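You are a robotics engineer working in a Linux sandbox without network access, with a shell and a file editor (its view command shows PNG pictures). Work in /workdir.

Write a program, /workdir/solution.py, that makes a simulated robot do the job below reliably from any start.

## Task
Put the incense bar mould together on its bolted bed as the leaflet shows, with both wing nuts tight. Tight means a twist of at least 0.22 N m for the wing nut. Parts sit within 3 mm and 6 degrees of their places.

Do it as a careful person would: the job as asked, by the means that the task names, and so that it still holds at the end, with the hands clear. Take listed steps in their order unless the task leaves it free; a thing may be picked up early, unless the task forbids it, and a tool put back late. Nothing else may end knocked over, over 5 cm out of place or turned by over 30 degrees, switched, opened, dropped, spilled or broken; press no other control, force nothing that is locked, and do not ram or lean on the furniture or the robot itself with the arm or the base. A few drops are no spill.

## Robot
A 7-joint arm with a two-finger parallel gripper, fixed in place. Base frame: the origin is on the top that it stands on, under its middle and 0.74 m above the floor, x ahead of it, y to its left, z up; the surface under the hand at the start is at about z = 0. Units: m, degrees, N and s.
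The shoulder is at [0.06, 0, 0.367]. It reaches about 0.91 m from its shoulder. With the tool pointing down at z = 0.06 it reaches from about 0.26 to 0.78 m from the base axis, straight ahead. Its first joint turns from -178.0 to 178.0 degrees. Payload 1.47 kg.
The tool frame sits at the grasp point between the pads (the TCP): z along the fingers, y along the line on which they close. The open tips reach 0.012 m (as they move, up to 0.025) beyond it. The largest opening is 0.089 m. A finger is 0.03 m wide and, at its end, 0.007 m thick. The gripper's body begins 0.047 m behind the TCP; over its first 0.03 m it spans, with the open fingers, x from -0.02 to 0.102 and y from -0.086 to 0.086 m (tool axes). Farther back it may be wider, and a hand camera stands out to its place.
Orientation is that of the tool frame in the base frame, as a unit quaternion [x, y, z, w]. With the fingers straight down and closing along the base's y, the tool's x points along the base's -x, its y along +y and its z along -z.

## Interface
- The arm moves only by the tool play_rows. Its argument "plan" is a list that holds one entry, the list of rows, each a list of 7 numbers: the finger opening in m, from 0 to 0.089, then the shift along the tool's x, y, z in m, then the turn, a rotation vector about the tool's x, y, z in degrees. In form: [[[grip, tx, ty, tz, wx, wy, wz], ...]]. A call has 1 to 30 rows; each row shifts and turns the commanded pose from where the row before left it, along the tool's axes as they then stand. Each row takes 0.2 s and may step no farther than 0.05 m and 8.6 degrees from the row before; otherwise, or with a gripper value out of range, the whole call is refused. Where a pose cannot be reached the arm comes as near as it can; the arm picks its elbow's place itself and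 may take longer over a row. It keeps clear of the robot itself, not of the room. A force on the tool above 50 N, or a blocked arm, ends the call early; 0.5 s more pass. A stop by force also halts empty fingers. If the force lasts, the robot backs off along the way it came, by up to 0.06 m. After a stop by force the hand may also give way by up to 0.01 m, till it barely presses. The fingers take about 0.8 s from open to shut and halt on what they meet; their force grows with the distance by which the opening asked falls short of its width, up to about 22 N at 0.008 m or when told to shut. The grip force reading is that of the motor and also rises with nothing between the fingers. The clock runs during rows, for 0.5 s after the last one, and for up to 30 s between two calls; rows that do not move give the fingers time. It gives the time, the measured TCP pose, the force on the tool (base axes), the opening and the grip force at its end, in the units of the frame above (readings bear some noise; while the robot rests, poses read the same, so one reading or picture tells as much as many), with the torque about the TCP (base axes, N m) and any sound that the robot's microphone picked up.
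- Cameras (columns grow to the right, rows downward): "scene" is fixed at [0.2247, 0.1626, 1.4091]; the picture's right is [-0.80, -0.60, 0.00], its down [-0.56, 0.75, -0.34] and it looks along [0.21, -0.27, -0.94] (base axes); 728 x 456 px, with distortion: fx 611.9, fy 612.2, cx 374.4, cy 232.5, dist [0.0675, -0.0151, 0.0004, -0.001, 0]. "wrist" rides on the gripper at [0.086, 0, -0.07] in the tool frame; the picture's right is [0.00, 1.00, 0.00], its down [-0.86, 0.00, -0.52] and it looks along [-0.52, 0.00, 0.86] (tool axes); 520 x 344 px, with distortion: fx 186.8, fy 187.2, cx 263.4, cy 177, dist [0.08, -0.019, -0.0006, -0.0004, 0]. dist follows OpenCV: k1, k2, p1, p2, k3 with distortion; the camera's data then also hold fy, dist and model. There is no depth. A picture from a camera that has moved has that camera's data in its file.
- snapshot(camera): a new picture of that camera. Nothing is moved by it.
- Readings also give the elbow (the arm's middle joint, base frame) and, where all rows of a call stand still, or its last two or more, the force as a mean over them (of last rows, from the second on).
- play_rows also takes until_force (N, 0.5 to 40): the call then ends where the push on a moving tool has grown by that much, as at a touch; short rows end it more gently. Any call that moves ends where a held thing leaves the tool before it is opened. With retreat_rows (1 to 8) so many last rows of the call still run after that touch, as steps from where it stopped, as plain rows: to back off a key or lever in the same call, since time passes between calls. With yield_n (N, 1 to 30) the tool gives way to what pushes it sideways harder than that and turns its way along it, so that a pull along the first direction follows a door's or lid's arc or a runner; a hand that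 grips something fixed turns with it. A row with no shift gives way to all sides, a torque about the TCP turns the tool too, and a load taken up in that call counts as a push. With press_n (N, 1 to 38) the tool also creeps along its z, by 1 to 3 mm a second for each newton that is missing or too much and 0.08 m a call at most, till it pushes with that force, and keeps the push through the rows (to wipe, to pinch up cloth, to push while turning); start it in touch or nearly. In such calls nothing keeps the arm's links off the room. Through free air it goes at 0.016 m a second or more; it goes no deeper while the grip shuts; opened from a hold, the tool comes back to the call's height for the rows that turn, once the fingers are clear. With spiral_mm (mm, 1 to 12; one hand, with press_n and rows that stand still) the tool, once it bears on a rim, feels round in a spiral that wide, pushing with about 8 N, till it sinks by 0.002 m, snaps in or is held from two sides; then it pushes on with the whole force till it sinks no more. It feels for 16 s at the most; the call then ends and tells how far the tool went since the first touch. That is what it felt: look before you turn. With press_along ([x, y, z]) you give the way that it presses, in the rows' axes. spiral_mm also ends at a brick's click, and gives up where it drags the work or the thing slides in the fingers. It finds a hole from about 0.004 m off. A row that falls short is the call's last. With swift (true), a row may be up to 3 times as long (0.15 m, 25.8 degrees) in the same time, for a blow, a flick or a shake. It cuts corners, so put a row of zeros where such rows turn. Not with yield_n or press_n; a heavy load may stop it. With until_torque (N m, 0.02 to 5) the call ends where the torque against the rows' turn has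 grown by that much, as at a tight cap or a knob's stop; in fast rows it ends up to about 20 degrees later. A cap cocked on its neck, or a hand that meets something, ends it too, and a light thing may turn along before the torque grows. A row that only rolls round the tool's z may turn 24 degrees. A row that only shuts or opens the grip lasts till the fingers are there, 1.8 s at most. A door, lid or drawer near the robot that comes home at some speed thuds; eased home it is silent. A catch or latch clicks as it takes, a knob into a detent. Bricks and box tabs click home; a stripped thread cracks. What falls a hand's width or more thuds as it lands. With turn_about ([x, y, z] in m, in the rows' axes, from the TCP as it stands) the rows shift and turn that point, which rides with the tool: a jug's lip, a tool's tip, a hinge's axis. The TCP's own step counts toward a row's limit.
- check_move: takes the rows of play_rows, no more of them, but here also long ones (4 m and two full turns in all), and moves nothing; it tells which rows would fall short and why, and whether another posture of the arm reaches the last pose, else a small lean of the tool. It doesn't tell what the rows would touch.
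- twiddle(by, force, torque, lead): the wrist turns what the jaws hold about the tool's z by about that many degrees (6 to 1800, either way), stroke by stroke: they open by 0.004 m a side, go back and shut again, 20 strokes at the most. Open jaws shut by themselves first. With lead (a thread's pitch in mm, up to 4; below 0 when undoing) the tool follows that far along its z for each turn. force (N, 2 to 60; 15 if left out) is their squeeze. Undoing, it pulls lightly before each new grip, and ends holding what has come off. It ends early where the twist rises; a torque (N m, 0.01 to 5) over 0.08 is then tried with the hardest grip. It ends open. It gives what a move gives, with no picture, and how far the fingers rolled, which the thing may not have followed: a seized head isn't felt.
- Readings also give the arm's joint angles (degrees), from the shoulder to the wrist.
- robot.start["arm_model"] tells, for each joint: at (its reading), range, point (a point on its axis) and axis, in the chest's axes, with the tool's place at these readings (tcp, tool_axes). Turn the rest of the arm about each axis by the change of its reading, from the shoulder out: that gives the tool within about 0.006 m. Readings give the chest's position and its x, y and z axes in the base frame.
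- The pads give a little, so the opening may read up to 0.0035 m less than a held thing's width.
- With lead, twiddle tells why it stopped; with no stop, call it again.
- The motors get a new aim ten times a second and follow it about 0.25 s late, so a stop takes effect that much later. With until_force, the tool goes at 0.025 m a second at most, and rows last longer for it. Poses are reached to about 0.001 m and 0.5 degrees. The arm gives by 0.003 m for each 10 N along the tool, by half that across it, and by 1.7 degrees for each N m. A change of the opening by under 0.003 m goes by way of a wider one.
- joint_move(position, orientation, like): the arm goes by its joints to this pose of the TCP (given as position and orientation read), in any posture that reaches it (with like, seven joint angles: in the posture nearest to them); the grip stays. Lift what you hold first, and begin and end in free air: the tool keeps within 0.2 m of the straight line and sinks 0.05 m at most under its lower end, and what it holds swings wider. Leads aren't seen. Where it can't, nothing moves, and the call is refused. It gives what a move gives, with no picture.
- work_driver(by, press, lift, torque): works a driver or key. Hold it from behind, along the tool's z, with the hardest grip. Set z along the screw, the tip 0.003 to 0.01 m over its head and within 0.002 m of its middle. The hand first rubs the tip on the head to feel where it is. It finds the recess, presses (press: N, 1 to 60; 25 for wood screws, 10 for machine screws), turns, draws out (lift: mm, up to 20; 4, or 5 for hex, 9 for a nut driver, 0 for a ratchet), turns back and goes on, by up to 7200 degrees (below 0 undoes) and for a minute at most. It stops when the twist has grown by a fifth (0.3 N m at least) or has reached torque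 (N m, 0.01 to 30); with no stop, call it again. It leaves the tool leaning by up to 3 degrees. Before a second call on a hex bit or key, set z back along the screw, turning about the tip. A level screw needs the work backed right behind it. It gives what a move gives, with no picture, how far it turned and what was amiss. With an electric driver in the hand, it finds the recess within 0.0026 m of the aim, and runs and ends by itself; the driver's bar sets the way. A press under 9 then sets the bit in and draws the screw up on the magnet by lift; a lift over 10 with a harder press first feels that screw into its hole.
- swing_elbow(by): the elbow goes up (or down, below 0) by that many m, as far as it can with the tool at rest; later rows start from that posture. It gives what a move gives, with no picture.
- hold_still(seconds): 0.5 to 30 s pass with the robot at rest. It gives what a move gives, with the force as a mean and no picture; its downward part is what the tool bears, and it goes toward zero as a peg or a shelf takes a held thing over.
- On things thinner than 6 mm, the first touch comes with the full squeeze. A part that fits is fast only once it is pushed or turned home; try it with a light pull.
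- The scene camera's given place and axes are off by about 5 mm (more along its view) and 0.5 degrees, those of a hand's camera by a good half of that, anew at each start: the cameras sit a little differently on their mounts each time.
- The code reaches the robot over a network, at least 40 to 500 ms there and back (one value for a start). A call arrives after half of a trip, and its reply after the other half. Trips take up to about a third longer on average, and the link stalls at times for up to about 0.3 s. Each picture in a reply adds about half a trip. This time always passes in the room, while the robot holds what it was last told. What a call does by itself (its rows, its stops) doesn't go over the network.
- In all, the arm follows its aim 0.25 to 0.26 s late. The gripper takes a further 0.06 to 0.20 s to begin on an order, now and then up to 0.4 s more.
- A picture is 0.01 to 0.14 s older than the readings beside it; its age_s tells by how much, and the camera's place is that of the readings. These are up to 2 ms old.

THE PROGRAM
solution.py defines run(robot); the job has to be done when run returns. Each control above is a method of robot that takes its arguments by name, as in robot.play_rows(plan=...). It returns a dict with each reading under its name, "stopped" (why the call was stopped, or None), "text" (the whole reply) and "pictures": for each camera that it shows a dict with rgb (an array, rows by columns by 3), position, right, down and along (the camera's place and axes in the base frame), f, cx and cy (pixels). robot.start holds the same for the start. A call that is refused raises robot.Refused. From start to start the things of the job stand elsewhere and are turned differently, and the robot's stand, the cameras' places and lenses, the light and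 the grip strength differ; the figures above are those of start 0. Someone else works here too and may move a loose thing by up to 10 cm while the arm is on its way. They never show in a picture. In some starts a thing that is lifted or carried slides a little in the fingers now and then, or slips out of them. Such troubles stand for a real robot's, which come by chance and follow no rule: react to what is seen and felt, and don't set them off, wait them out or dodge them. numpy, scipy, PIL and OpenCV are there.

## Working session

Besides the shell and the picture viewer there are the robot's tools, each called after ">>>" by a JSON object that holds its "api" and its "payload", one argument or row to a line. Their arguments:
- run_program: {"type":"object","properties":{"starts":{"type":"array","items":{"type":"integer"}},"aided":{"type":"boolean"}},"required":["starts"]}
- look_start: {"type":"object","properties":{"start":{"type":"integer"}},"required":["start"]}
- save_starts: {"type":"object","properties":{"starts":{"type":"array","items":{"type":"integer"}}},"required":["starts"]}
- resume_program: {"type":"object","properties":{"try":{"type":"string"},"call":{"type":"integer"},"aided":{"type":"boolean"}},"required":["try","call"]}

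Start 0 reads:
time_s: 0.0
position: [0.4509, -0.105, 0.3833]
orientation: [0.0, 1.0, 0.0, 0.0]
ft_force: [0.2, -0.9, 0.2]
ft_torque: [-0.03, 0.02, -0.01]
width: 0.0889
finger_force: 0.1
joint angles: [-100.8, -46.9, 62.5, 119.3, 40.4, 87.7, 129.9]
elbow: [0.1432, 0.1851, 0.5859]
chest position: [0.0001, 0.0001, 0.367]
chest axes: [[1.0, 0.0, 0.0], [0.0, 1.0, 0.0], [0.0, 0.0, 1.0]]
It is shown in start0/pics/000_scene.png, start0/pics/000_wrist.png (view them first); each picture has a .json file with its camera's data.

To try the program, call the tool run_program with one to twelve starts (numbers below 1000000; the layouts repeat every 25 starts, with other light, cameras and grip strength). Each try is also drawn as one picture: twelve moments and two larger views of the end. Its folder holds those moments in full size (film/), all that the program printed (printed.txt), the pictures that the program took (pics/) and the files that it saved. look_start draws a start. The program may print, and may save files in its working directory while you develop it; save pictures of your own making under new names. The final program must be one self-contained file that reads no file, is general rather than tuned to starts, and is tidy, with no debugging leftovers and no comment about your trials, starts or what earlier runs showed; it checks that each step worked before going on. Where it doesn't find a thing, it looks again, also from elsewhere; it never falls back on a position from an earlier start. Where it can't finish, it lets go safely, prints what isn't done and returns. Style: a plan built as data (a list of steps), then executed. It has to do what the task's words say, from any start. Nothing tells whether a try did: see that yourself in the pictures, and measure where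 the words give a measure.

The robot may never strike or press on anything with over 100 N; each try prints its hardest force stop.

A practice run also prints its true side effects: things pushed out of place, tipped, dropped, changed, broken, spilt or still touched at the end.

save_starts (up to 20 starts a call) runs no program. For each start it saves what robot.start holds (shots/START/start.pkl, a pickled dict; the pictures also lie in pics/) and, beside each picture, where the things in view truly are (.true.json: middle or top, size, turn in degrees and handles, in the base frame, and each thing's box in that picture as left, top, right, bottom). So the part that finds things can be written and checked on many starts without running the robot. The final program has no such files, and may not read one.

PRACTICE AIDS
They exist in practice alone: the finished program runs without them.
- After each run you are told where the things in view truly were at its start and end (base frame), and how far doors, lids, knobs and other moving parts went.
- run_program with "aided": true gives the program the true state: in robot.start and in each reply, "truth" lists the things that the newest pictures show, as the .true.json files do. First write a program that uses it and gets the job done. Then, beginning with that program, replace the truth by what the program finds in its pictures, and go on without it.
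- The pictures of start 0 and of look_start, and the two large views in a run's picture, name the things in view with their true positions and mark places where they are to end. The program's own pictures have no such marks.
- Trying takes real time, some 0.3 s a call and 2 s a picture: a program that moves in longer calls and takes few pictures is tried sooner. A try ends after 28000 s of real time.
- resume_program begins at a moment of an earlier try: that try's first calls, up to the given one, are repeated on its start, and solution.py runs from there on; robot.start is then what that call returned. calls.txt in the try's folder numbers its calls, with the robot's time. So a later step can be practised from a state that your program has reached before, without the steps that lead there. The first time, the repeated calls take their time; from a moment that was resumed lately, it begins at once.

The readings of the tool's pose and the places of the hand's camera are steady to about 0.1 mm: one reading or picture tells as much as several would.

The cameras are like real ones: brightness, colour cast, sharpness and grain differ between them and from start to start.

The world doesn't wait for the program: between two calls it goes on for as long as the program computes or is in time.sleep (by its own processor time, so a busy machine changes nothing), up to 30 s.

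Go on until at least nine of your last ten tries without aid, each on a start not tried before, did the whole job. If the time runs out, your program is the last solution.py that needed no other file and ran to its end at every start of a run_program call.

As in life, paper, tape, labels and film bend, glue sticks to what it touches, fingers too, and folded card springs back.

```bash
cd /workdir; ls -laR . | head -50; cat start0/pics/*.json; nproc; python3 -V
```

```text
.:
total 16
drwxr-xr-x  4 agent agent 4096 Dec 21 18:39 .
drwxr-xr-x 22 root  root  4096 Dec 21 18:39 ..
drwxr-xr-x  2 agent agent 4096 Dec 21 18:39 pics
drwxr-xr-x  3 agent agent 4096 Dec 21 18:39 start0

./pics:
total 8
drwxr-xr-x 2 agent agent 4096 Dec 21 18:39 .
drwxr-xr-x 4 agent agent 4096 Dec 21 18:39 ..

./start0:
total 12
drwxr-xr-x 3 agent agent 4096 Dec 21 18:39 .
drwxr-xr-x 4 agent agent 4096 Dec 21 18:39 ..
drwxr-xr-x 2 agent agent 4096 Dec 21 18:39 pics

./start0/pics:
total 696
drwxr-xr-x 2 agent agent   4096 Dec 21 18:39 .
drwxr-xr-x 3 agent agent   4096 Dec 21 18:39 ..
-rw-r--r-- 1 agent agent    274 Jan  1  1970 000_scene.json
-rw-r--r-- 1 agent agent 445929 Jan  1  1970 000_scene.png
-rw-r--r-- 1 agent agent    273 Jan  1  1970 000_wrist.json
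-rw-r--r-- 1 agent agent 246306 Jan  1  1970 000_wrist.png
{"position": [0.2247, 0.1626, 1.4091], "right": [-0.7988, -0.6015, 0.0], "down": [-0.565, 0.7504, -0.343], "along": [0.2063, -0.274, -0.9393], "f": 611.9, "cx": 374.4, "cy": 232.5, "fy": 612.2, "dist": [0.0675, -0.0151, 0.0004, -0.001, 0], "model": "radial", "age_s": 0.038}{"position": [0.3644, -0.1042, 0.4529], "right": [0.0002, 1.0, -0.0001], "down": [0.8566, -0.0001, 0.516], "along": [0.516, -0.0002, -0.8566], "f": 186.8, "cx": 263.4, "cy": 177.0, "fy": 187.2, "dist": [0.08, -0.019, -0.0006, -0.0004, 0], "model": "radial", "age_s": 0.039}2
Python 3.13.15
```

View /workdir/start0/pics/000_scene.png

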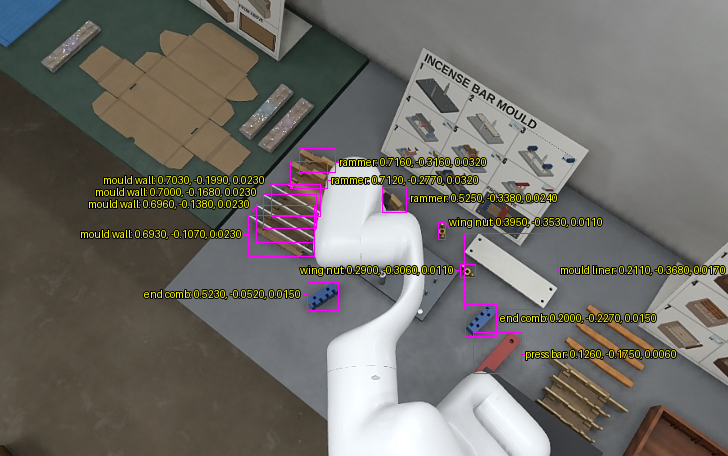

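View /workdir/start0/pics/000_wrist.png

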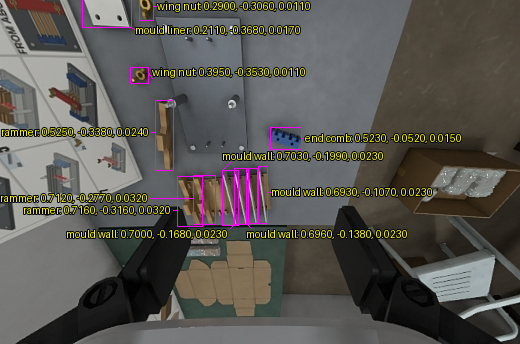

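>>> {"api": "save_starts", "payload": {
  "starts": [0,1,2,3,4,5,6,7,8,9,10,11,12,13,14,15,16,17,18,19]
}}

```text
shots/0: start.pkl, pics/000_scene.true.json, pics/000_wrist.true.json
shots/1: start.pkl, pics/000_scene.true.json, pics/000_wrist.true.json
shots/2: start.pkl, pics/000_scene.true.json, pics/000_wrist.true.json
shots/3: start.pkl, pics/000_scene.true.json, pics/000_wrist.true.json
shots/4: start.pkl, pics/000_scene.true.json, pics/000_wrist.true.json
shots/5: start.pkl, pics/000_scene.true.json, pics/000_wrist.true.json
shots/6: start.pkl, pics/000_scene.true.json, pics/000_wrist.true.json
shots/7: start.pkl, pics/000_scene.true.json, pics/000_wrist.true.json
shots/8: start.pkl, pics/000_scene.true.json, pics/000_wrist.true.json
shots/9: start.pkl, pics/000_scene.true.json, pics/000_wrist.true.json
shots/10: start.pkl, pics/000_scene.true.json, pics/000_wrist.true.json
shots/11: start.pkl, pics/000_scene.true.json, pics/000_wrist.true.json
shots/12: start.pkl, pics/000_scene.true.json, pics/000_wrist.true.json
shots/13: start.pkl, pics/000_scene.true.json, pics/000_wrist.true.json
shots/14: start.pkl, pics/000_scene.true.json, pics/000_wrist.true.json
shots/15: start.pkl, pics/000_scene.true.json, pics/000_wrist.true.json
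shots/16: start.pkl, pics/000_scene.true.json, pics/000_wrist.true.json
shots/17: start.pkl, pics/000_scene.true.json, pics/000_wrist.true.json
shots/18: start.pkl, pics/000_scene.true.json, pics/000_wrist.true.json
shots/19: start.pkl, pics/000_scene.true.json, pics/000_wrist.true.json
```

```bash
cd /workdir; ls -R shots | head -40; cat shots/0/pics/*scene.true.json; echo; cat shots/0/pics/*wrist.true.json; python3 -c "
import pickle
d=pickle.load(open('shots/0/start.pkl','rb'))
for k,v in d.items():
    if k!='pictures': print(k,v)
    else:
        for c,p in v.items(): print(c,{a:(b if a!='rgb' else b.shape) for a,b in p.items()})
"; pip list 2>/dev/null
```

```text
shots:
0
1
10
11
12
13
14
15
16
17
18
19
2
3
4
5
6
7
8
9

shots/0:
pics
start.pkl

shots/0/pics:
000_scene.json
000_scene.png
000_scene.true.json
000_wrist.json
000_wrist.png
000_wrist.true.json

shots/1:
pics
start.pkl

shots/1/pics:
000_scene.json
{"time_s": 0.0, "things": [{"name": "mould liner", "centre": [0.211, -0.368, 0.017], "size": [0.22, 0.06, 0.006], "yaw": 179.0, "tilt": 0, "foot_top_z": [0.014, 0.02], "box": [464, 233, 557, 309]}, {"name": "end comb", "centre": [0.523, -0.052, 0.015], "size": [0.024, 0.072, 0.03], "yaw": -18.0, "tilt": 0, "foot_top_z": [0.0, 0.03], "box": [307, 282, 338, 310]}, {"name": "end comb", "centre": [0.2, -0.227, 0.015], "size": [0.024, 0.072, 0.03], "yaw": 171.0, "tilt": 0, "foot_top_z": [0.0, 0.03], "box": [465, 304, 496, 336]}, {"name": "mould wall", "centre": [0.693, -0.107, 0.023], "size": [0.18, 0.004, 0.03], "yaw": -174.0, "tilt": 0, "foot_top_z": [0.008, 0.038], "box": [248, 215, 314, 256]}, {"name": "mould wall", "centre": [0.696, -0.138, 0.023], "size": [0.18, 0.004, 0.03], "yaw": -174.0, "tilt": 0, "foot_top_z": [0.008, 0.038], "box": [256, 205, 314, 242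]}, {"name": "mould wall", "centre": [0.7, -0.168, 0.023], "size": [0.18, 0.004, 0.03], "yaw": -174.0, "tilt": 0, "foot_top_z": [0.008, 0.038], "box": [263, 194, 316, 228]}, {"name": "mould wall", "centre": [0.703, -0.199, 0.023], "size": [0.18, 0.004, 0.03], "yaw": -174.0, "tilt": 0, "foot_top_z": [0.008, 0.038], "box": [271, 184, 320, 216]}, {"name": "rammer", "centre": [0.525, -0.338, 0.024], "size": [0.164, 0.013, 0.047], "yaw": 169.0, "tilt": 0, "foot_top_z": [0.0, 0.047], "box": [382, 187, 406, 212]}, {"name": "rammer", "centre": [0.712, -0.277, 0.032], "size": [0.164, 0.013, 0.047], "yaw": -174.0, "tilt": 0, "foot_top_z": [0.008, 0.055], "box": [290, 161, 327, 188]}, {"name": "rammer", "centre": [0.716, -0.316, 0.032], "size": [0.164, 0.013, 0.047], "yaw": -174.0, "tilt": 0, "foot_top_z": [0.008, 0.055], "box": [299, 148, 335, 172]}, {"name": "press bar", "centre": [0.126, -0.175, 0.006], "size": [0.03, 0.144, 0.012], "yaw": 172.0, "tilt": 0, "foot_top_z": [0.0, 0.012], "box": [473, 332, 521, 373]}, {"name": "wing nut", "centre": [0.395, -0.353, 0.011], "size": [0.041, 0.017, 0.022], "yaw": -54.0, "tilt": 0, "foot_top_z": [0.0, 0.022], "box": [438, 222, 445, 239]}, {"name": "wing nut", "centre": [0.29, -0.306, 0.011], "size": [0.041, 0.017, 0.022], "yaw": -8.0, "tilt": 0, "foot_top_z": [0.0, 0.022], "box": [460, 264, 475, 277]}]}
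{"time_s": 0.0, "things": [{"name": "mould liner", "centre": [0.211, -0.368, 0.017], "size": [0.22, 0.06, 0.006], "yaw": 179.0, "tilt": 0, "foot_top_z": [0.014, 0.02], "box": [82, -6, 131, 27]}, {"name": "end comb", "centre": [0.523, -0.052, 0.015], "size": [0.024, 0.072, 0.03], "yaw": -18.0, "tilt": 0, "foot_top_z": [0.0, 0.03], "box": [270, 127, 301, 149]}, {"name": "end comb", "centre": [0.2, -0.227, 0.015], "size": [0.024, 0.072, 0.03], "yaw": 171.0, "tilt": 0, "foot_top_z": [0.0, 0.03]}, {"name": "mould wall", "centre": [0.693, -0.107, 0.023], "size": [0.18, 0.004, 0.03], "yaw": -174.0, "tilt": 0, "foot_top_z": [0.008, 0.038], "box": [258, 166, 267, 223]}, {"name": "mould wall", "centre": [0.696, -0.138, 0.023], "size": [0.18, 0.004, 0.03], "yaw": -174.0, "tilt": 0, "foot_top_z": [0.008, 0.038], "box": [246, 168, 257, 223]}, {"name": "mould wall", "centre": [0.7, -0.168, 0.023], "size": [0.18, 0.004, 0.03], "yaw": -174.0, "tilt": 0, "foot_top_z": [0.008, 0.038], "box": [234, 168, 248, 224]}, {"name": "mould wall", "centre": [0.703, -0.199, 0.023], "size": [0.18, 0.004, 0.03], "yaw": -174.0, "tilt": 0, "foot_top_z": [0.008, 0.038], "box": [222, 170, 238, 225]}, {"name": "rammer", "centre": [0.525, -0.338, 0.024], "size": [0.164, 0.013, 0.047], "yaw": 169.0, "tilt": 0, "foot_top_z": [0.0, 0.047], "box": [155, 100, 173, 170]}, {"name": "rammer", "centre": [0.712, -0.277, 0.032], "size": [0.164, 0.013, 0.047], "yaw": -174.0, "tilt": 0, "foot_top_z": [0.008, 0.055], "box": [193, 175, 215, 224]}, {"name": "rammer", "centre": [0.716, -0.316, 0.032], "size": [0.164, 0.013, 0.047], "yaw": -174.0, "tilt": 0, "foot_top_z": [0.008, 0.055], "box": [177, 176, 202, 226]}, {"name": "press bar", "centre": [0.126, -0.175, 0.006], "size": [0.03, 0.144, 0.012], "yaw": 172.0, "tilt": 0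, "foot_top_z": [0.0, 0.012]}, {"name": "wing nut", "centre": [0.395, -0.353, 0.011], "size": [0.041, 0.017, 0.022], "yaw": -54.0, "tilt": 0, "foot_top_z": [0.0, 0.022], "box": [130, 67, 148, 83]}, {"name": "wing nut", "centre": [0.29, -0.306, 0.011], "size": [0.041, 0.017, 0.022], "yaw": -8.0, "tilt": 0, "foot_top_z": [0.0, 0.022], "box": [139, -4, 153, 20]}]}stopped None
text time_s: 0.0
position: [0.4509, -0.105, 0.3833]
orientation: [0.0, 1.0, 0.0, 0.0]
ft_force: [0.2, -0.9, 0.2]
ft_torque: [-0.03, 0.02, -0.01]
width: 0.0889
finger_force: 0.1
joint angles: [-100.8, -46.9, 62.5, 119.3, 40.4, 87.7, 129.9]
elbow: [0.1432, 0.1851, 0.5859]
chest position: [0.0001, 0.0001, 0.367]
chest axes: [[1.0, 0.0, 0.0], [0.0, 1.0, 0.0], [0.0, 0.0, 1.0]]
time_s 0.0
position [0.4509, -0.105, 0.3833]
orientation [0.0, 1.0, 0.0, 0.0]
ft_force [0.2, -0.9, 0.2]
ft_torque [-0.03, 0.02, -0.01]
width 0.0889
finger_force 0.1
joint angles [-100.8, -46.9, 62.5, 119.3, 40.4, 87.7, 129.9]
elbow [0.1432, 0.1851, 0.5859]
chest position [0.0001, 0.0001, 0.367]
chest axes [[1.0, 0.0, 0.0], [0.0, 1.0, 0.0], [0.0, 0.0, 1.0]]
scene {'position': array([0.2247, 0.1626, 1.4091]), 'right': array([-0.7988, -0.6015,  0.    ]), 'down': array([-0.565 ,  0.7504, -0.343 ]), 'along': array([ 0.2063, -0.274 , -0.9393]), 'f': 611.9, 'cx': 374.4, 'cy': 232.5, 'fy': 612.2, 'dist': array([ 0.0675, -0.0151,  0.0004, -0.001 ,  0.    ]), 'model': 'radial', 'age_s': 0.038, 'rgb': (456, 728, 3)}
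wrist {'position': array([ 0.3644, -0.1042,  0.4529]), 'right': array([ 2.e-04,  1.e+00, -1.e-04]), 'down': array([ 8.566e-01, -1.000e-04,  5.160e-01]), 'along': array([ 5.160e-01, -2.000e-04, -8.566e-01]), 'f': 186.8, 'cx': 263.4, 'cy': 177.0, 'fy': 187.2, 'dist': array([ 0.08  , -0.019 , -0.0006, -0.0004,  0.    ]), 'model': 'radial', 'age_s': 0.039, 'rgb': (344, 520, 3)}
arm_model {'at': [-100.75, -46.88, 62.45, 119.34, 40.37, 87.68, 129.88], 'range': [[-175.0, 175.0], [-116.0, 118.0], [-175.0, 175.0], [-3.0, 181.0], [-175.0, 175.0], [-95.0, 178.0], [-175.0, 175.0]], 'point': [[0.06, 0.0, 0.0], [0.06, 0.0, 0.0], [0.0999, 0.2101, 0.2003], [0.1425, 0.1851, 0.218], [0.4022, -0.047, 0.2631], [0.4022, -0.047, 0.2631], [0.4509, -0.1053, 0.1661]], 'axis': [[0.0, 0.0, 1.0], [0.9824, -0.1866, 0.0], [0.1362, 0.7171, 0.6835], [0.5674, 0.5091, -0.6472], [0.6411, -0.7663, -0.0407], [0.767, 0.6417, -0.0001], [-0.0001, 0.0001, -1.0]], 'slides': [False, False, False, False, False, False, False], 'tcp': [0.4509, -0.1053, 0.0163], 'tool_axes': [[-1.0, -0.0007, 0.0001], [-0.0007, 1.0, 0.0001], [-0.0001, 0.0001, -1.0]]}
```

View /tmp/m0.png

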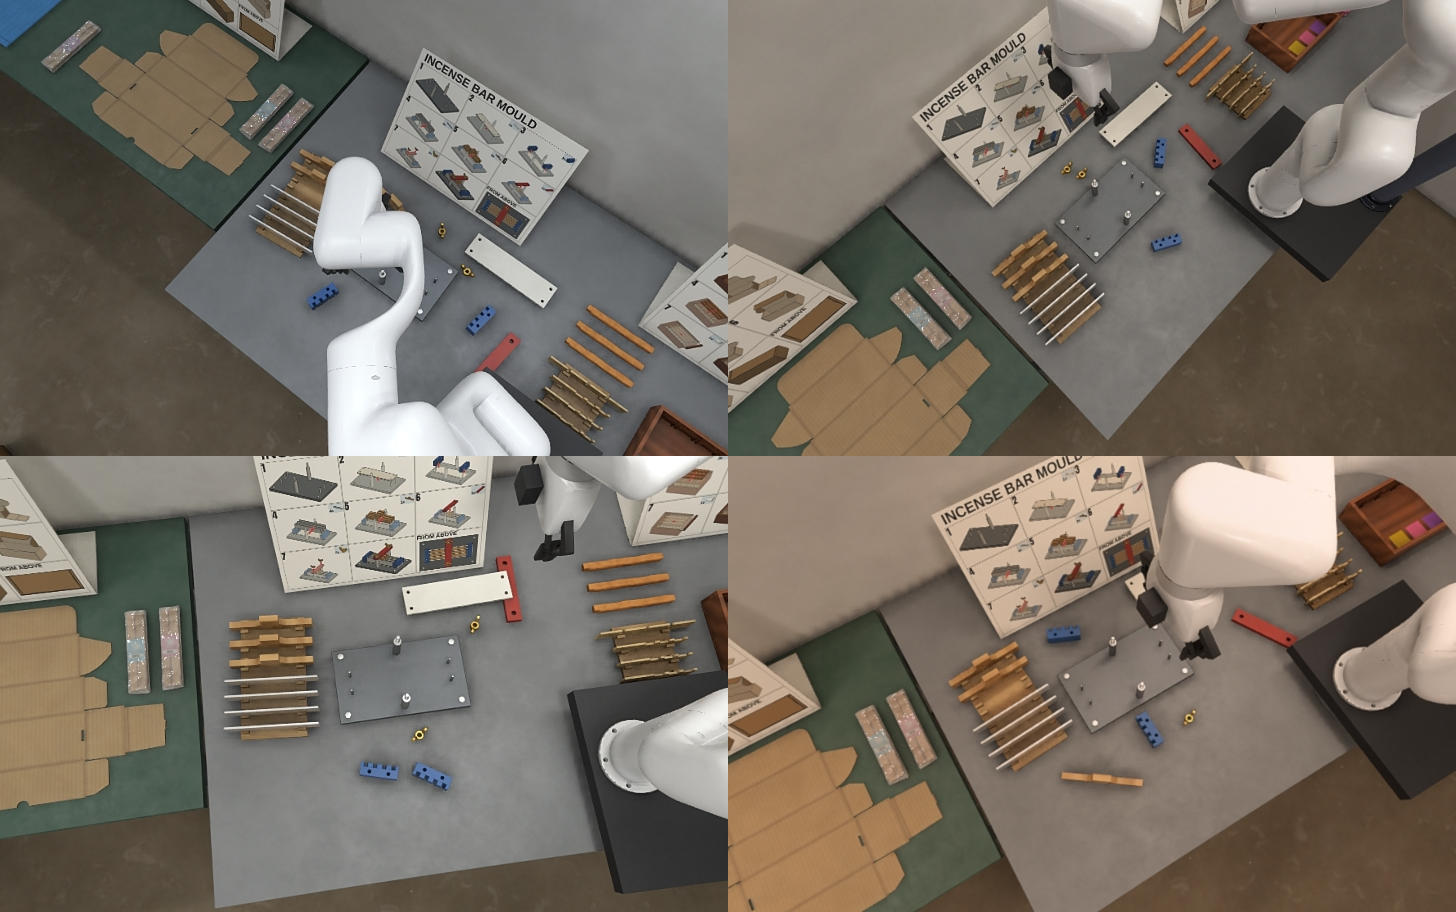

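View /tmp/leaf.png

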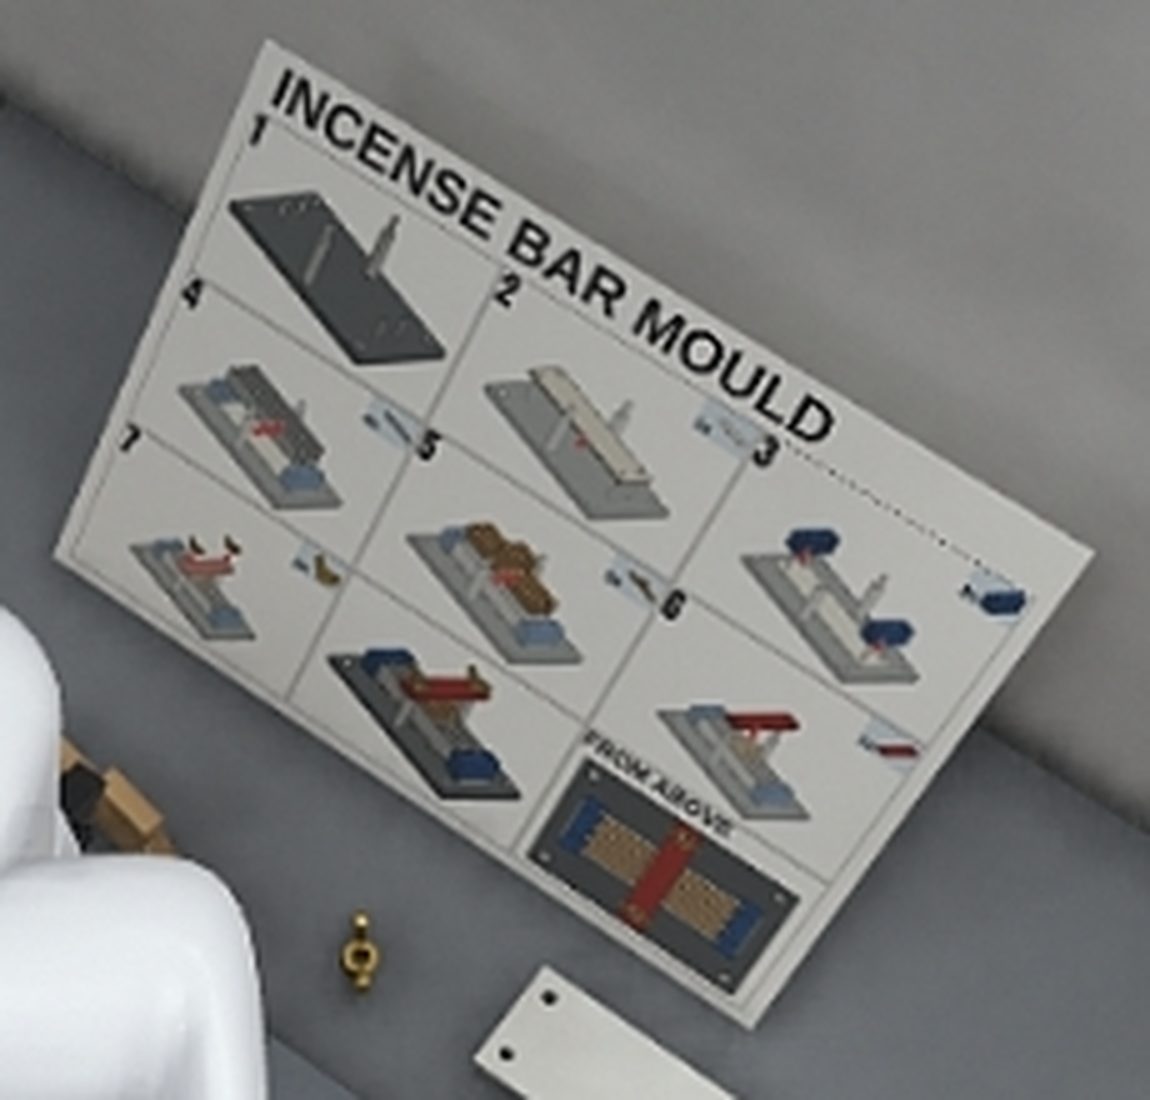

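View /tmp/m4.png

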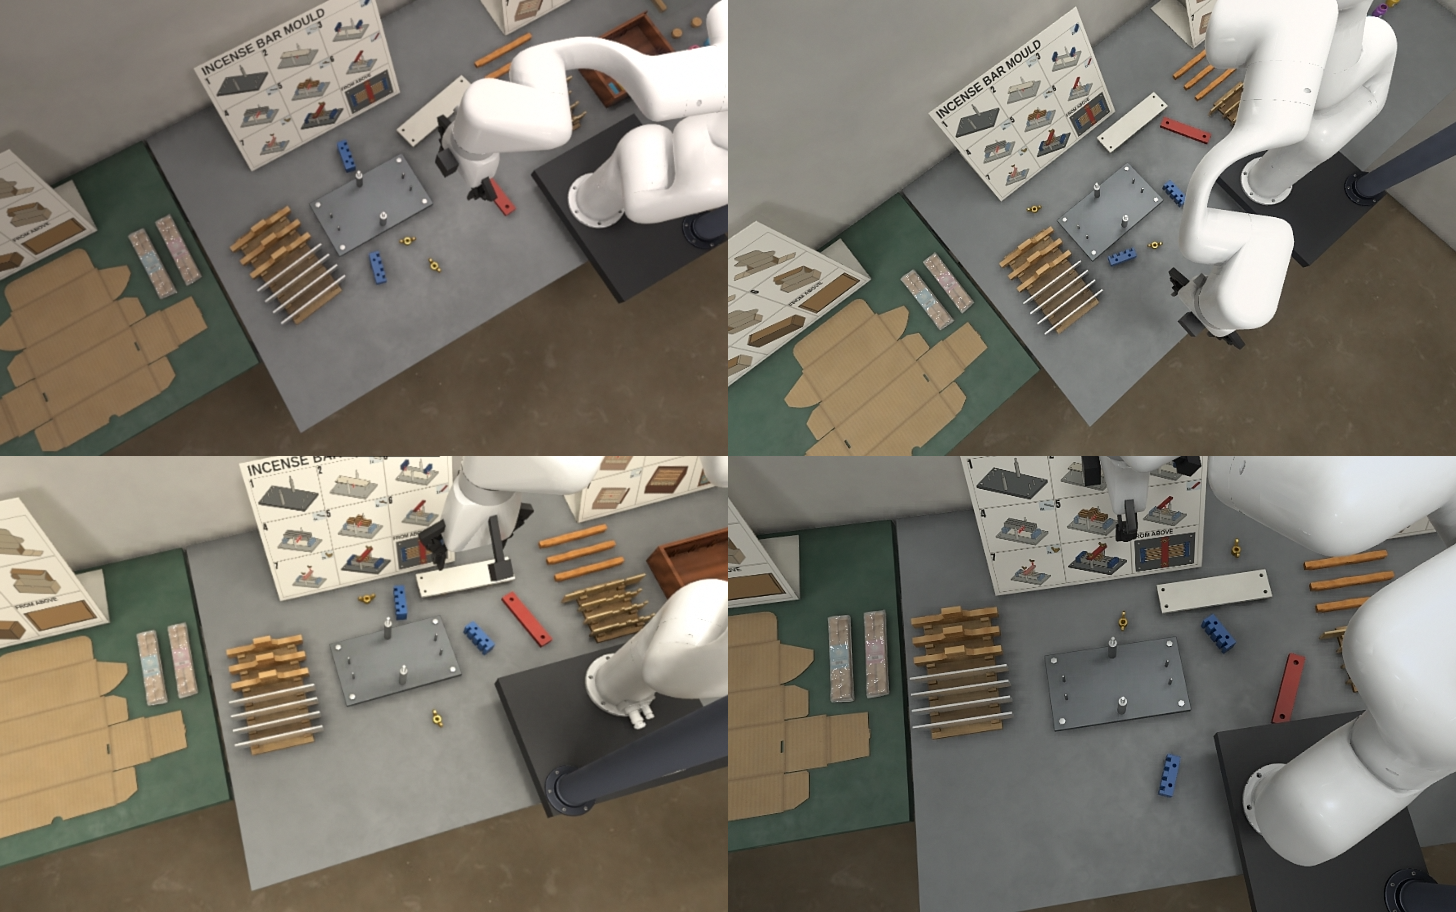

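View /tmp/m8.png

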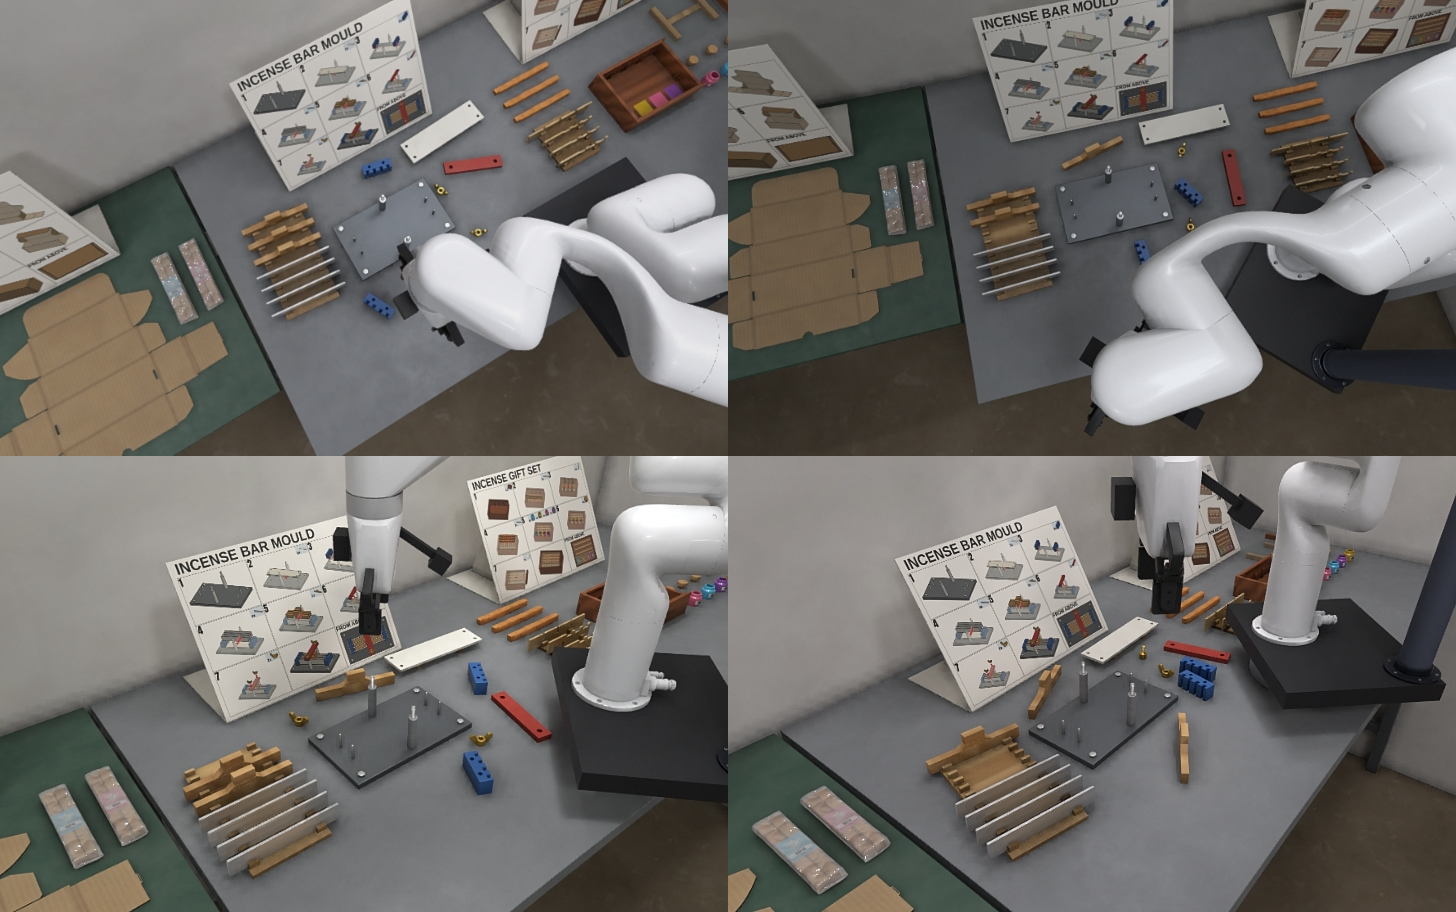

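View /tmp/m12.png

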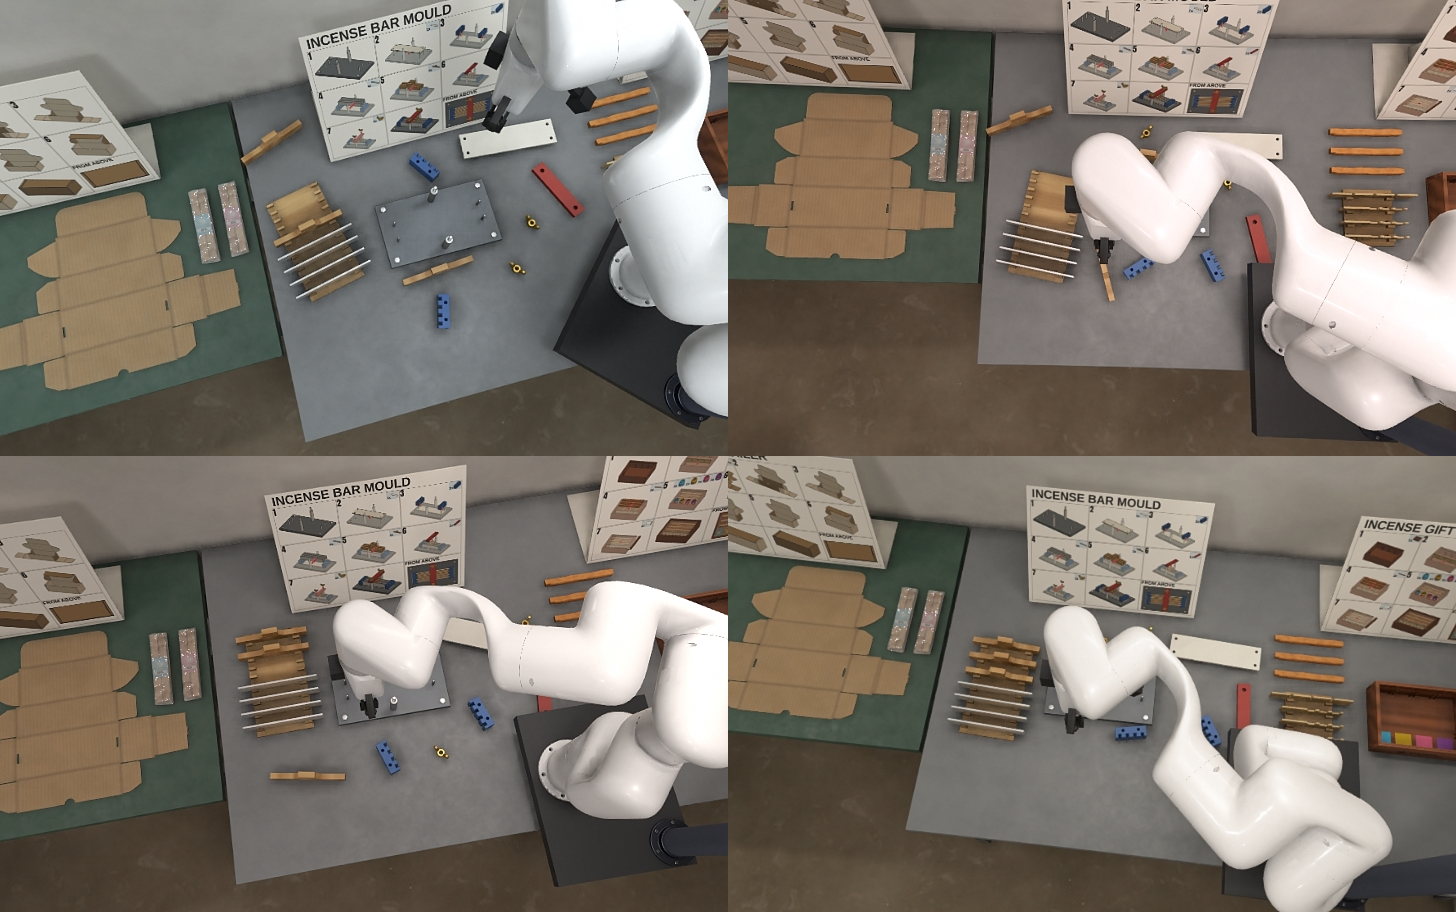

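View /tmp/m16.png

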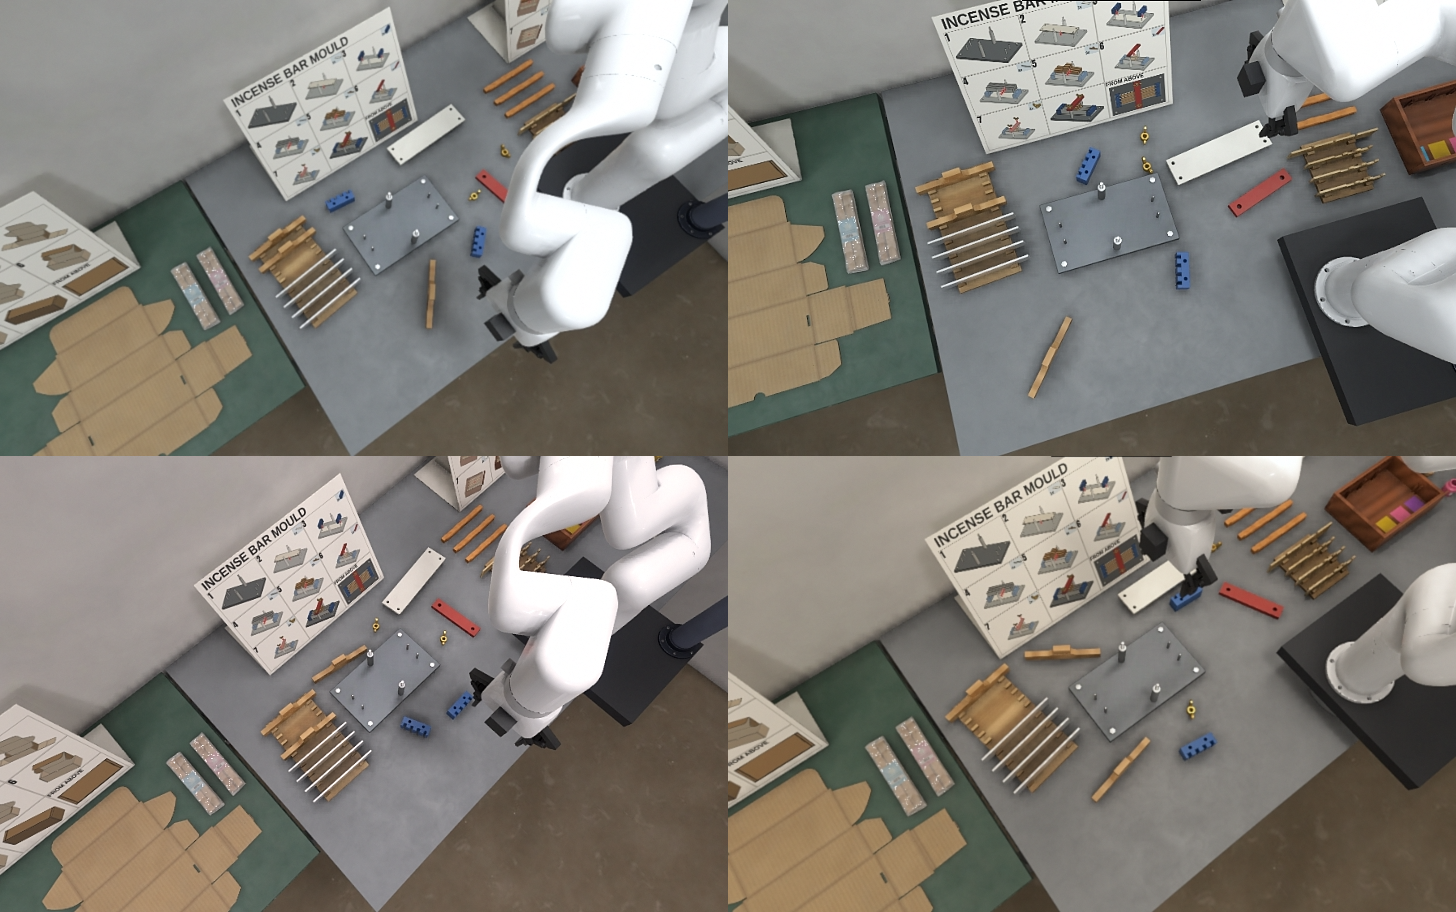

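```bash
cd /workdir; python3 -c "
import json,pickle
for s in range(20):
    d=pickle.load(open(f'shots/{s}/start.pkl','rb'))
    T=json.load(open(f'shots/{s}/pics/000_scene.true.json'))['things']
    print(s,d['position'],d['orientation'],'cam',d['pictures']['scene']['position'],d['pictures']['scene']['f'],d['pictures']['wrist']['f'])
    print('   '+' | '.join(f\"{t['name'].split()[-1][:3]} {t['centre'][0]*1000:.0f},{t['centre'][1]*1000:.0f},{t['centre'][2]*1000:.0f} {t['yaw']:.0f}\"+(f\" T{t['tilt']}\" if t['tilt'] else '') for t in T))
    print('   ',set((t['name'][-4:],tuple(t['size'])) for t in T)) if s<4 else 0
"
```

```text
0 [0.4509, -0.105, 0.3833] [0.0, 1.0, 0.0, 0.0] cam [0.2247 0.1626 1.4091] 611.9 186.8
   lin 211,-368,17 179 | com 523,-52,15 -18 | com 200,-227,15 171 | wal 693,-107,23 -174 | wal 696,-138,23 -174 | wal 700,-168,23 -174 | wal 703,-199,23 -174 | ram 525,-338,24 169 | ram 712,-277,32 -174 | ram 716,-316,32 -174 | bar 126,-175,6 172 | nut 395,-353,11 -54 | nut 290,-306,11 -8
    {('mmer', (0.164, 0.013, 0.047)), ('wall', (0.18, 0.004, 0.03)), ('iner', (0.22, 0.06, 0.006)), ('comb', (0.024, 0.072, 0.03)), (' bar', (0.03, 0.144, 0.012)), (' nut', (0.041, 0.017, 0.022))}
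1 [0.3115, -0.3774, 0.3557] [0.0, 1.0, 0.0, 0.0] cam [ 0.6083 -0.0406  1.0657] 433.3 186.8
   lin 96,-406,17 178 | com 304,-105,15 61 | com 135,-282,15 128 | wal 595,-133,23 175 | wal 592,-164,23 175 | wal 590,-195,23 175 | wal 587,-226,23 175 | ram 584,-264,32 175 | ram 581,-304,32 175 | ram 578,-344,32 175 | bar 42,-220,6 172 | nut 338,-426,11 -174 | nut 321,-388,11 -179 | lea 335,-584,133 180
    {('mmer', (0.164, 0.013, 0.047)), ('flet', (0.42, 0.193, 0.265)), ('wall', (0.18, 0.004, 0.03)), ('iner', (0.22, 0.06, 0.006)), ('comb', (0.024, 0.072, 0.03)), (' bar', (0.03, 0.144, 0.012)), (' nut', (0.041, 0.017, 0.022))}
2 [0.2312, -0.3307, 0.3538] [0.0, 1.0, 0.0, 0.0] cam [0.5222 0.062  1.07  ] 551.1 186.8
   lin 292,-383,17 -178 | com 504,-43,15 74 | com 406,-20,15 -123 | wal 694,-155,23 175 | wal 692,-186,23 175 | wal 689,-217,23 175 | wal 687,-248,23 175 | ram 684,-286,32 175 | ram 680,-326,32 175 | ram 677,-366,32 175 | bar 182,-381,6 -2 | nut 416,-102,11 -149 | nut 267,-310,11 58 | lea 435,-534,133 180 | div -60,-248,23 -180
    {('mmer', (0.164, 0.013, 0.047)), ('flet', (0.42, 0.193, 0.265)), ('wall', (0.18, 0.004, 0.03)), ('iner', (0.22, 0.06, 0.006)), ('comb', (0.024, 0.072, 0.03)), (' bar', (0.03, 0.144, 0.012)), ('ider', (0.187, 0.004, 0.03)), (' nut', (0.041, 0.017, 0.022))}
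3 [0.4139, -0.2065, 0.3784] [0.0, 1.0, 0.0, 0.0] cam [ 0.6342 -0.0128  1.0263] 487.7 186.8
   lin 214,-429,17 -179 | com 505,-418,15 66 | com 457,-139,15 179 | wal 677,-231,23 -177 | wal 678,-262,23 -177 | wal 680,-292,23 -177 | wal 681,-323,23 -177 | ram 594,-102,24 144 | ram 685,-401,32 -177 | ram 688,-441,32 -177 | bar 116,-204,6 -151 | nut 371,-118,11 -159
    {('mmer', (0.164, 0.013, 0.047)), ('wall', (0.18, 0.004, 0.03)), ('iner', (0.22, 0.06, 0.006)), ('comb', (0.024, 0.072, 0.03)), (' bar', (0.03, 0.144, 0.012)), (' nut', (0.041, 0.017, 0.022))}
4 [0.372, -0.1446, 0.3856] [0.0, 1.0, 0.0, 0.0] cam [0.6923 0.0945 1.4274] 611.9 186.8
   lin 223,-394,17 -168 | com 478,-403,15 -11 | com 551,-126,15 -15 | wal 715,-133,23 -173 | wal 719,-164,23 -173 | wal 723,-195,23 -173 | wal 727,-225,23 -173 | ram 732,-263,32 -173 | ram 737,-303,32 -173 | ram 743,-342,32 -173 | bar 212,-156,6 -175 | nut 457,-148,11 -19 | nut 433,-64,11 99
5 [0.4533, 0.0942, 0.2906] [0.0, 1.0, 0.0, 0.0] cam [0.6171 0.0079 1.062 ] 399.2 186.8
   lin 165,-375,17 180 | com 449,-101,15 69 | com 221,-138,15 179 | wal 635,-75,23 176 | wal 633,-106,23 176 | wal 631,-137,23 176 | wal 629,-168,23 176 | ram 626,-206,32 176 | ram 624,-246,32 176 | ram 621,-286,32 176 | bar 64,-259,6 -154 | nut 360,-69,11 148 | nut 540,-359,11 153 | rac 628,-180,9 176
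6 [0.2768, 0.2723, 0.3529] [0.0, 1.0, 0.0, 0.0] cam [-0.1433  0.5394  1.0334] 505.0 186.8
   lin 418,172,17 -94 | com 264,193,15 -69 | com 398,334,15 -101 | wal 163,664,23 -93 | wal 194,662,23 -93 | wal 225,660,23 -93 | wal 256,658,23 -93 | ram 294,656,32 -93 | ram 334,654,32 -93 | ram 374,651,32 -93 | bar 282,72,6 -74 | nut 432,404,11 87 | nut 113,339,11 -172 | lea 575,384,133 -92
7 [0.2539, -0.4634, 0.2892] [0.0, 1.0, 0.0, 0.0] cam [0.3593 0.0361 1.0441] 567.8 186.8
   lin 65,-425,17 180 | com 75,-336,15 -154 | com 220,-80,15 157 | wal 575,-234,23 180 | wal 575,-265,23 180 | wal 575,-296,23 180 | wal 575,-327,23 180 | ram 575,-365,32 180 | ram 575,-405,32 180 | ram 575,-445,32 180 | bar -34,-207,6 153 | nut -1,-511,11 81 | nut 253,-391,11 -103 | lea 285,-584,133 180 | rac 575,-339,9 180
8 [0.458, -0.0683, 0.3159] [-0.001, 1.0, 0.0, 0.0] cam [ 0.5715 -0.0264  1.067 ] 452.9 186.8
   lin 151,-425,17 -175 | com 511,-124,15 -153 | com 345,-422,15 -102 | wal 641,-215,23 175 | wal 639,-246,23 175 | wal 636,-277,23 175 | wal 633,-308,23 175 | ram 630,-346,32 175 | ram 627,-385,32 175 | ram 623,-425,32 175 | bar 130,-313,6 68 | nut 237,-294,11 111 | nut 216,-158,11 156 | rac 632,-320,9 175
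9 [0.2682, 0.403, 0.3866] [0.0, 1.0, 0.0, 0.0] cam [0.3021 0.394  1.0847] 466.4 186.8
   lin 417,-184,17 -135 | com 334,160,15 -131 | com 320,-32,15 -104 | wal 537,361,23 -133 | wal 560,340,23 -133 | wal 583,319,23 -133 | wal 606,298,23 -133 | ram 573,0,24 59 | ram 663,246,32 -133 | ram 693,218,32 -133 | bar 245,-127,6 -141 | nut 387,-121,11 -80 | nut 275,39,11 -56
10 [0.4527, 0.097, 0.2799] [0.0, 1.0, 0.0, 0.0] cam [0.3593 0.8867 0.7083] 611.9 186.8
   lin 363,-231,17 -139 | com 276,141,15 21 | com 272,-133,15 11 | wal 553,320,23 -137 | wal 574,297,23 -137 | wal 595,275,23 -137 | wal 616,252,23 -137 | ram 642,224,32 -137 | ram 670,195,32 -137 | ram 511,-81,24 -151 | bar 195,-32,6 -147 | nut 600,35,11 -21 | nut 269,50,11 -162 | rac 625,243,9 -137 | lea 650,-164,133 -135 | res 363,-231,7 -139
11 [0.3978, 0.3563, 0.3657] [0.0, 1.0, 0.0, 0.0] cam [0.5337 0.9724 0.6386] 570.9 186.8
   lin 364,-151,17 -133 | com 243,49,15 -145 | com 225,-6,15 -132 | wal 548,386,23 -148 | wal 565,360,23 -148 | wal 581,333,23 -148 | wal 598,307,23 -148 | ram 309,227,24 -101 | ram 539,33,24 -110 | ram 660,207,32 -148 | bar 204,-95,6 -120 | nut 290,-13,11 126 | nut 325,-91,11 77 | rac 604,297,9 -148
12 [0.4601, -0.0505, 0.3612] [0.0, 1.0, 0.0, 0.0] cam [0.4506 0.3948 1.0686] 479.4 186.8
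   lin 418,-178,17 -139 | com 553,-18,15 78 | com 359,252,15 -151 | wal 598,313,23 -123 | wal 624,296,23 -123 | wal 650,279,23 -123 | wal 676,263,23 -123 | ram 708,242,32 -123 | ram 411,179,24 50 | ram 894,106,24 67 | bar 262,-128,6 -113 | nut 279,-25,11 158 | nut 262,86,11 -8 | lea 674,-141,133 -134
13 [0.4529, -0.1812, 0.3611] [0.0, 1.0, 0.0, 0.0] cam [ 0.4597 -0.0444  1.1117] 474.0 186.8
   lin 147,-414,17 179 | com 201,-127,15 27 | com 370,-120,15 -56 | wal 606,-110,23 169 | wal 600,-140,23 169 | wal 594,-171,23 169 | wal 588,-201,23 169 | ram 452,-121,24 106 | ram 660,-464,24 -157 | ram 355,-384,24 173 | bar 89,-178,6 -167 | nut 162,-326,11 -82 | nut 356,-443,11 -131 | rac 586,-213,9 169
14 [0.4463, -0.1983, 0.318] [0.0, 1.0, 0.0, 0.0] cam [0.4724 0.1132 1.3744] 611.9 186.8
   lin 218,-375,17 157 | com 418,-102,15 18 | com 193,-165,15 -161 | wal 634,-220,23 -180 | wal 634,-251,23 -180 | wal 635,-282,23 -180 | wal 635,-313,23 -180 | ram 599,-92,24 -11 | ram 635,-391,32 -180 | ram 635,-431,32 -180 | bar 38,-199,6 171 | nut 299,-94,11 -49 | nut 43,-362,11 45 | rac 635,-325,9 -180 | lea 372,-581,133 180
15 [0.4583, -0.0655, 0.3873] [0.0, 1.0, 0.0, 0.0] cam [0.3792 0.28   1.4006] 611.9 186.8
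   lin 168,-345,17 176 | com 354,-117,15 -79 | com 170,-142,15 -152 | wal 689,-93,23 177 | wal 688,-124,23 177 | wal 686,-155,23 177 | wal 684,-186,23 177 | ram 682,-224,32 177 | ram 680,-264,32 177 | ram 678,-304,32 177 | bar 92,-201,6 -179 | nut 442,-348,11 -36 | nut 333,-376,11 76
16 [0.4556, 0.0813, 0.309] [0.0, 1.0, 0.0, 0.0] cam [0.6712 0.0133 1.0349] 429.6 186.8
   lin 236,-385,17 -177 | com 531,-356,15 83 | com 305,-71,15 133 | wal 690,-147,23 -174 | wal 693,-178,23 -174 | wal 696,-209,23 -174 | wal 700,-240,23 -174 | ram 479,-33,24 -130 | ram 708,-317,32 -174 | ram 712,-357,32 -174 | bar 172,-147,6 -170 | nut 93,-227,11 83 | nut 236,-174,11 -175
17 [0.1693, -0.3248, 0.2838] [0.0, 1.0, 0.0, 0.0] cam [ 0.5264 -0.0198  1.075 ] 525.5 186.8
   lin 169,-348,17 -172 | com 443,-397,15 140 | com 322,-129,15 164 | wal 701,-236,23 -176 | wal 703,-267,23 -176 | wal 705,-298,23 -176 | wal 708,-329,23 -176 | ram 710,-367,32 -176 | ram 621,-42,24 48 | ram 716,-446,32 -176 | bar 113,-242,6 108 | nut 323,-364,11 102 T2 | nut 308,-431,11 -109 | div -60,-298,23 -180 | div -60,-266,23 180 | div -60,-234,23 180
18 [0.4307, -0.0003, 0.3466] [0.0, 1.0, 0.0, 0.0] cam [ 0.7093 -0.0246  1.0658] 426.7 186.8
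   lin 177,-418,17 -172 | com 353,-85,15 -88 | com 473,-124,15 -156 | wal 685,-160,23 178 | wal 683,-191,23 178 | wal 682,-222,23 178 | wal 681,-253,23 178 | ram 679,-291,32 178 | ram 494,-381,24 170 | ram 676,-371,32 178 | bar 174,-262,6 -174 | nut 348,-395,11 -141 | nut 245,-241,11 36
19 [0.3213, -0.3033, 0.3413] [0.0, 1.0, 0.0, 0.0] cam [ 0.6742 -0.0065  1.0312] 506.1 186.8
   lin 187,-425,17 -180 | com 176,-359,15 87 | com 379,-79,15 -99 | wal 640,-236,23 -171 | wal 645,-267,23 -171 | wal 650,-297,23 -171 | wal 655,-328,23 -171 | ram 531,-136,24 -169 | ram 480,-413,24 -34 | ram 674,-444,32 -171 | bar 61,-267,6 -154 | nut 39,-425,11 156 | nut 337,-148,11 -126 | lea 385,-584,133 180
```

>>> {"api": "save_starts", "payload": {
  "starts": [20,21,22,23,24,25,26,27,28,29,30,31,32,33,34,35,36,37,38,39]
}}

```text
shots/20: start.pkl, pics/000_scene.true.json, pics/000_wrist.true.json
shots/21: start.pkl, pics/000_scene.true.json, pics/000_wrist.true.json
shots/22: start.pkl, pics/000_scene.true.json, pics/000_wrist.true.json
shots/23: start.pkl, pics/000_scene.true.json, pics/000_wrist.true.json
shots/24: start.pkl, pics/000_scene.true.json, pics/000_wrist.true.json
shots/25: start.pkl, pics/000_scene.true.json, pics/000_wrist.true.json
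shots/26: start.pkl, pics/000_scene.true.json, pics/000_wrist.true.json
shots/27: start.pkl, pics/000_scene.true.json, pics/000_wrist.true.json
shots/28: start.pkl, pics/000_scene.true.json, pics/000_wrist.true.json
shots/29: start.pkl, pics/000_scene.true.json, pics/000_wrist.true.json
shots/30: start.pkl, pics/000_scene.true.json, pics/000_wrist.true.json
shots/31: start.pkl, pics/000_scene.true.json, pics/000_wrist.true.json
shots/32: start.pkl, pics/000_scene.true.json, pics/000_wrist.true.json
shots/33: start.pkl, pics/000_scene.true.json, pics/000_wrist.true.json
shots/34: start.pkl, pics/000_scene.true.json, pics/000_wrist.true.json
shots/35: start.pkl, pics/000_scene.true.json, pics/000_wrist.true.json
shots/36: start.pkl, pics/000_scene.true.json, pics/000_wrist.true.json
shots/37: start.pkl, pics/000_scene.true.json, pics/000_wrist.true.json
shots/38: start.pkl, pics/000_scene.true.json, pics/000_wrist.true.json
shots/39: start.pkl, pics/000_scene.true.json, pics/000_wrist.true.json
```

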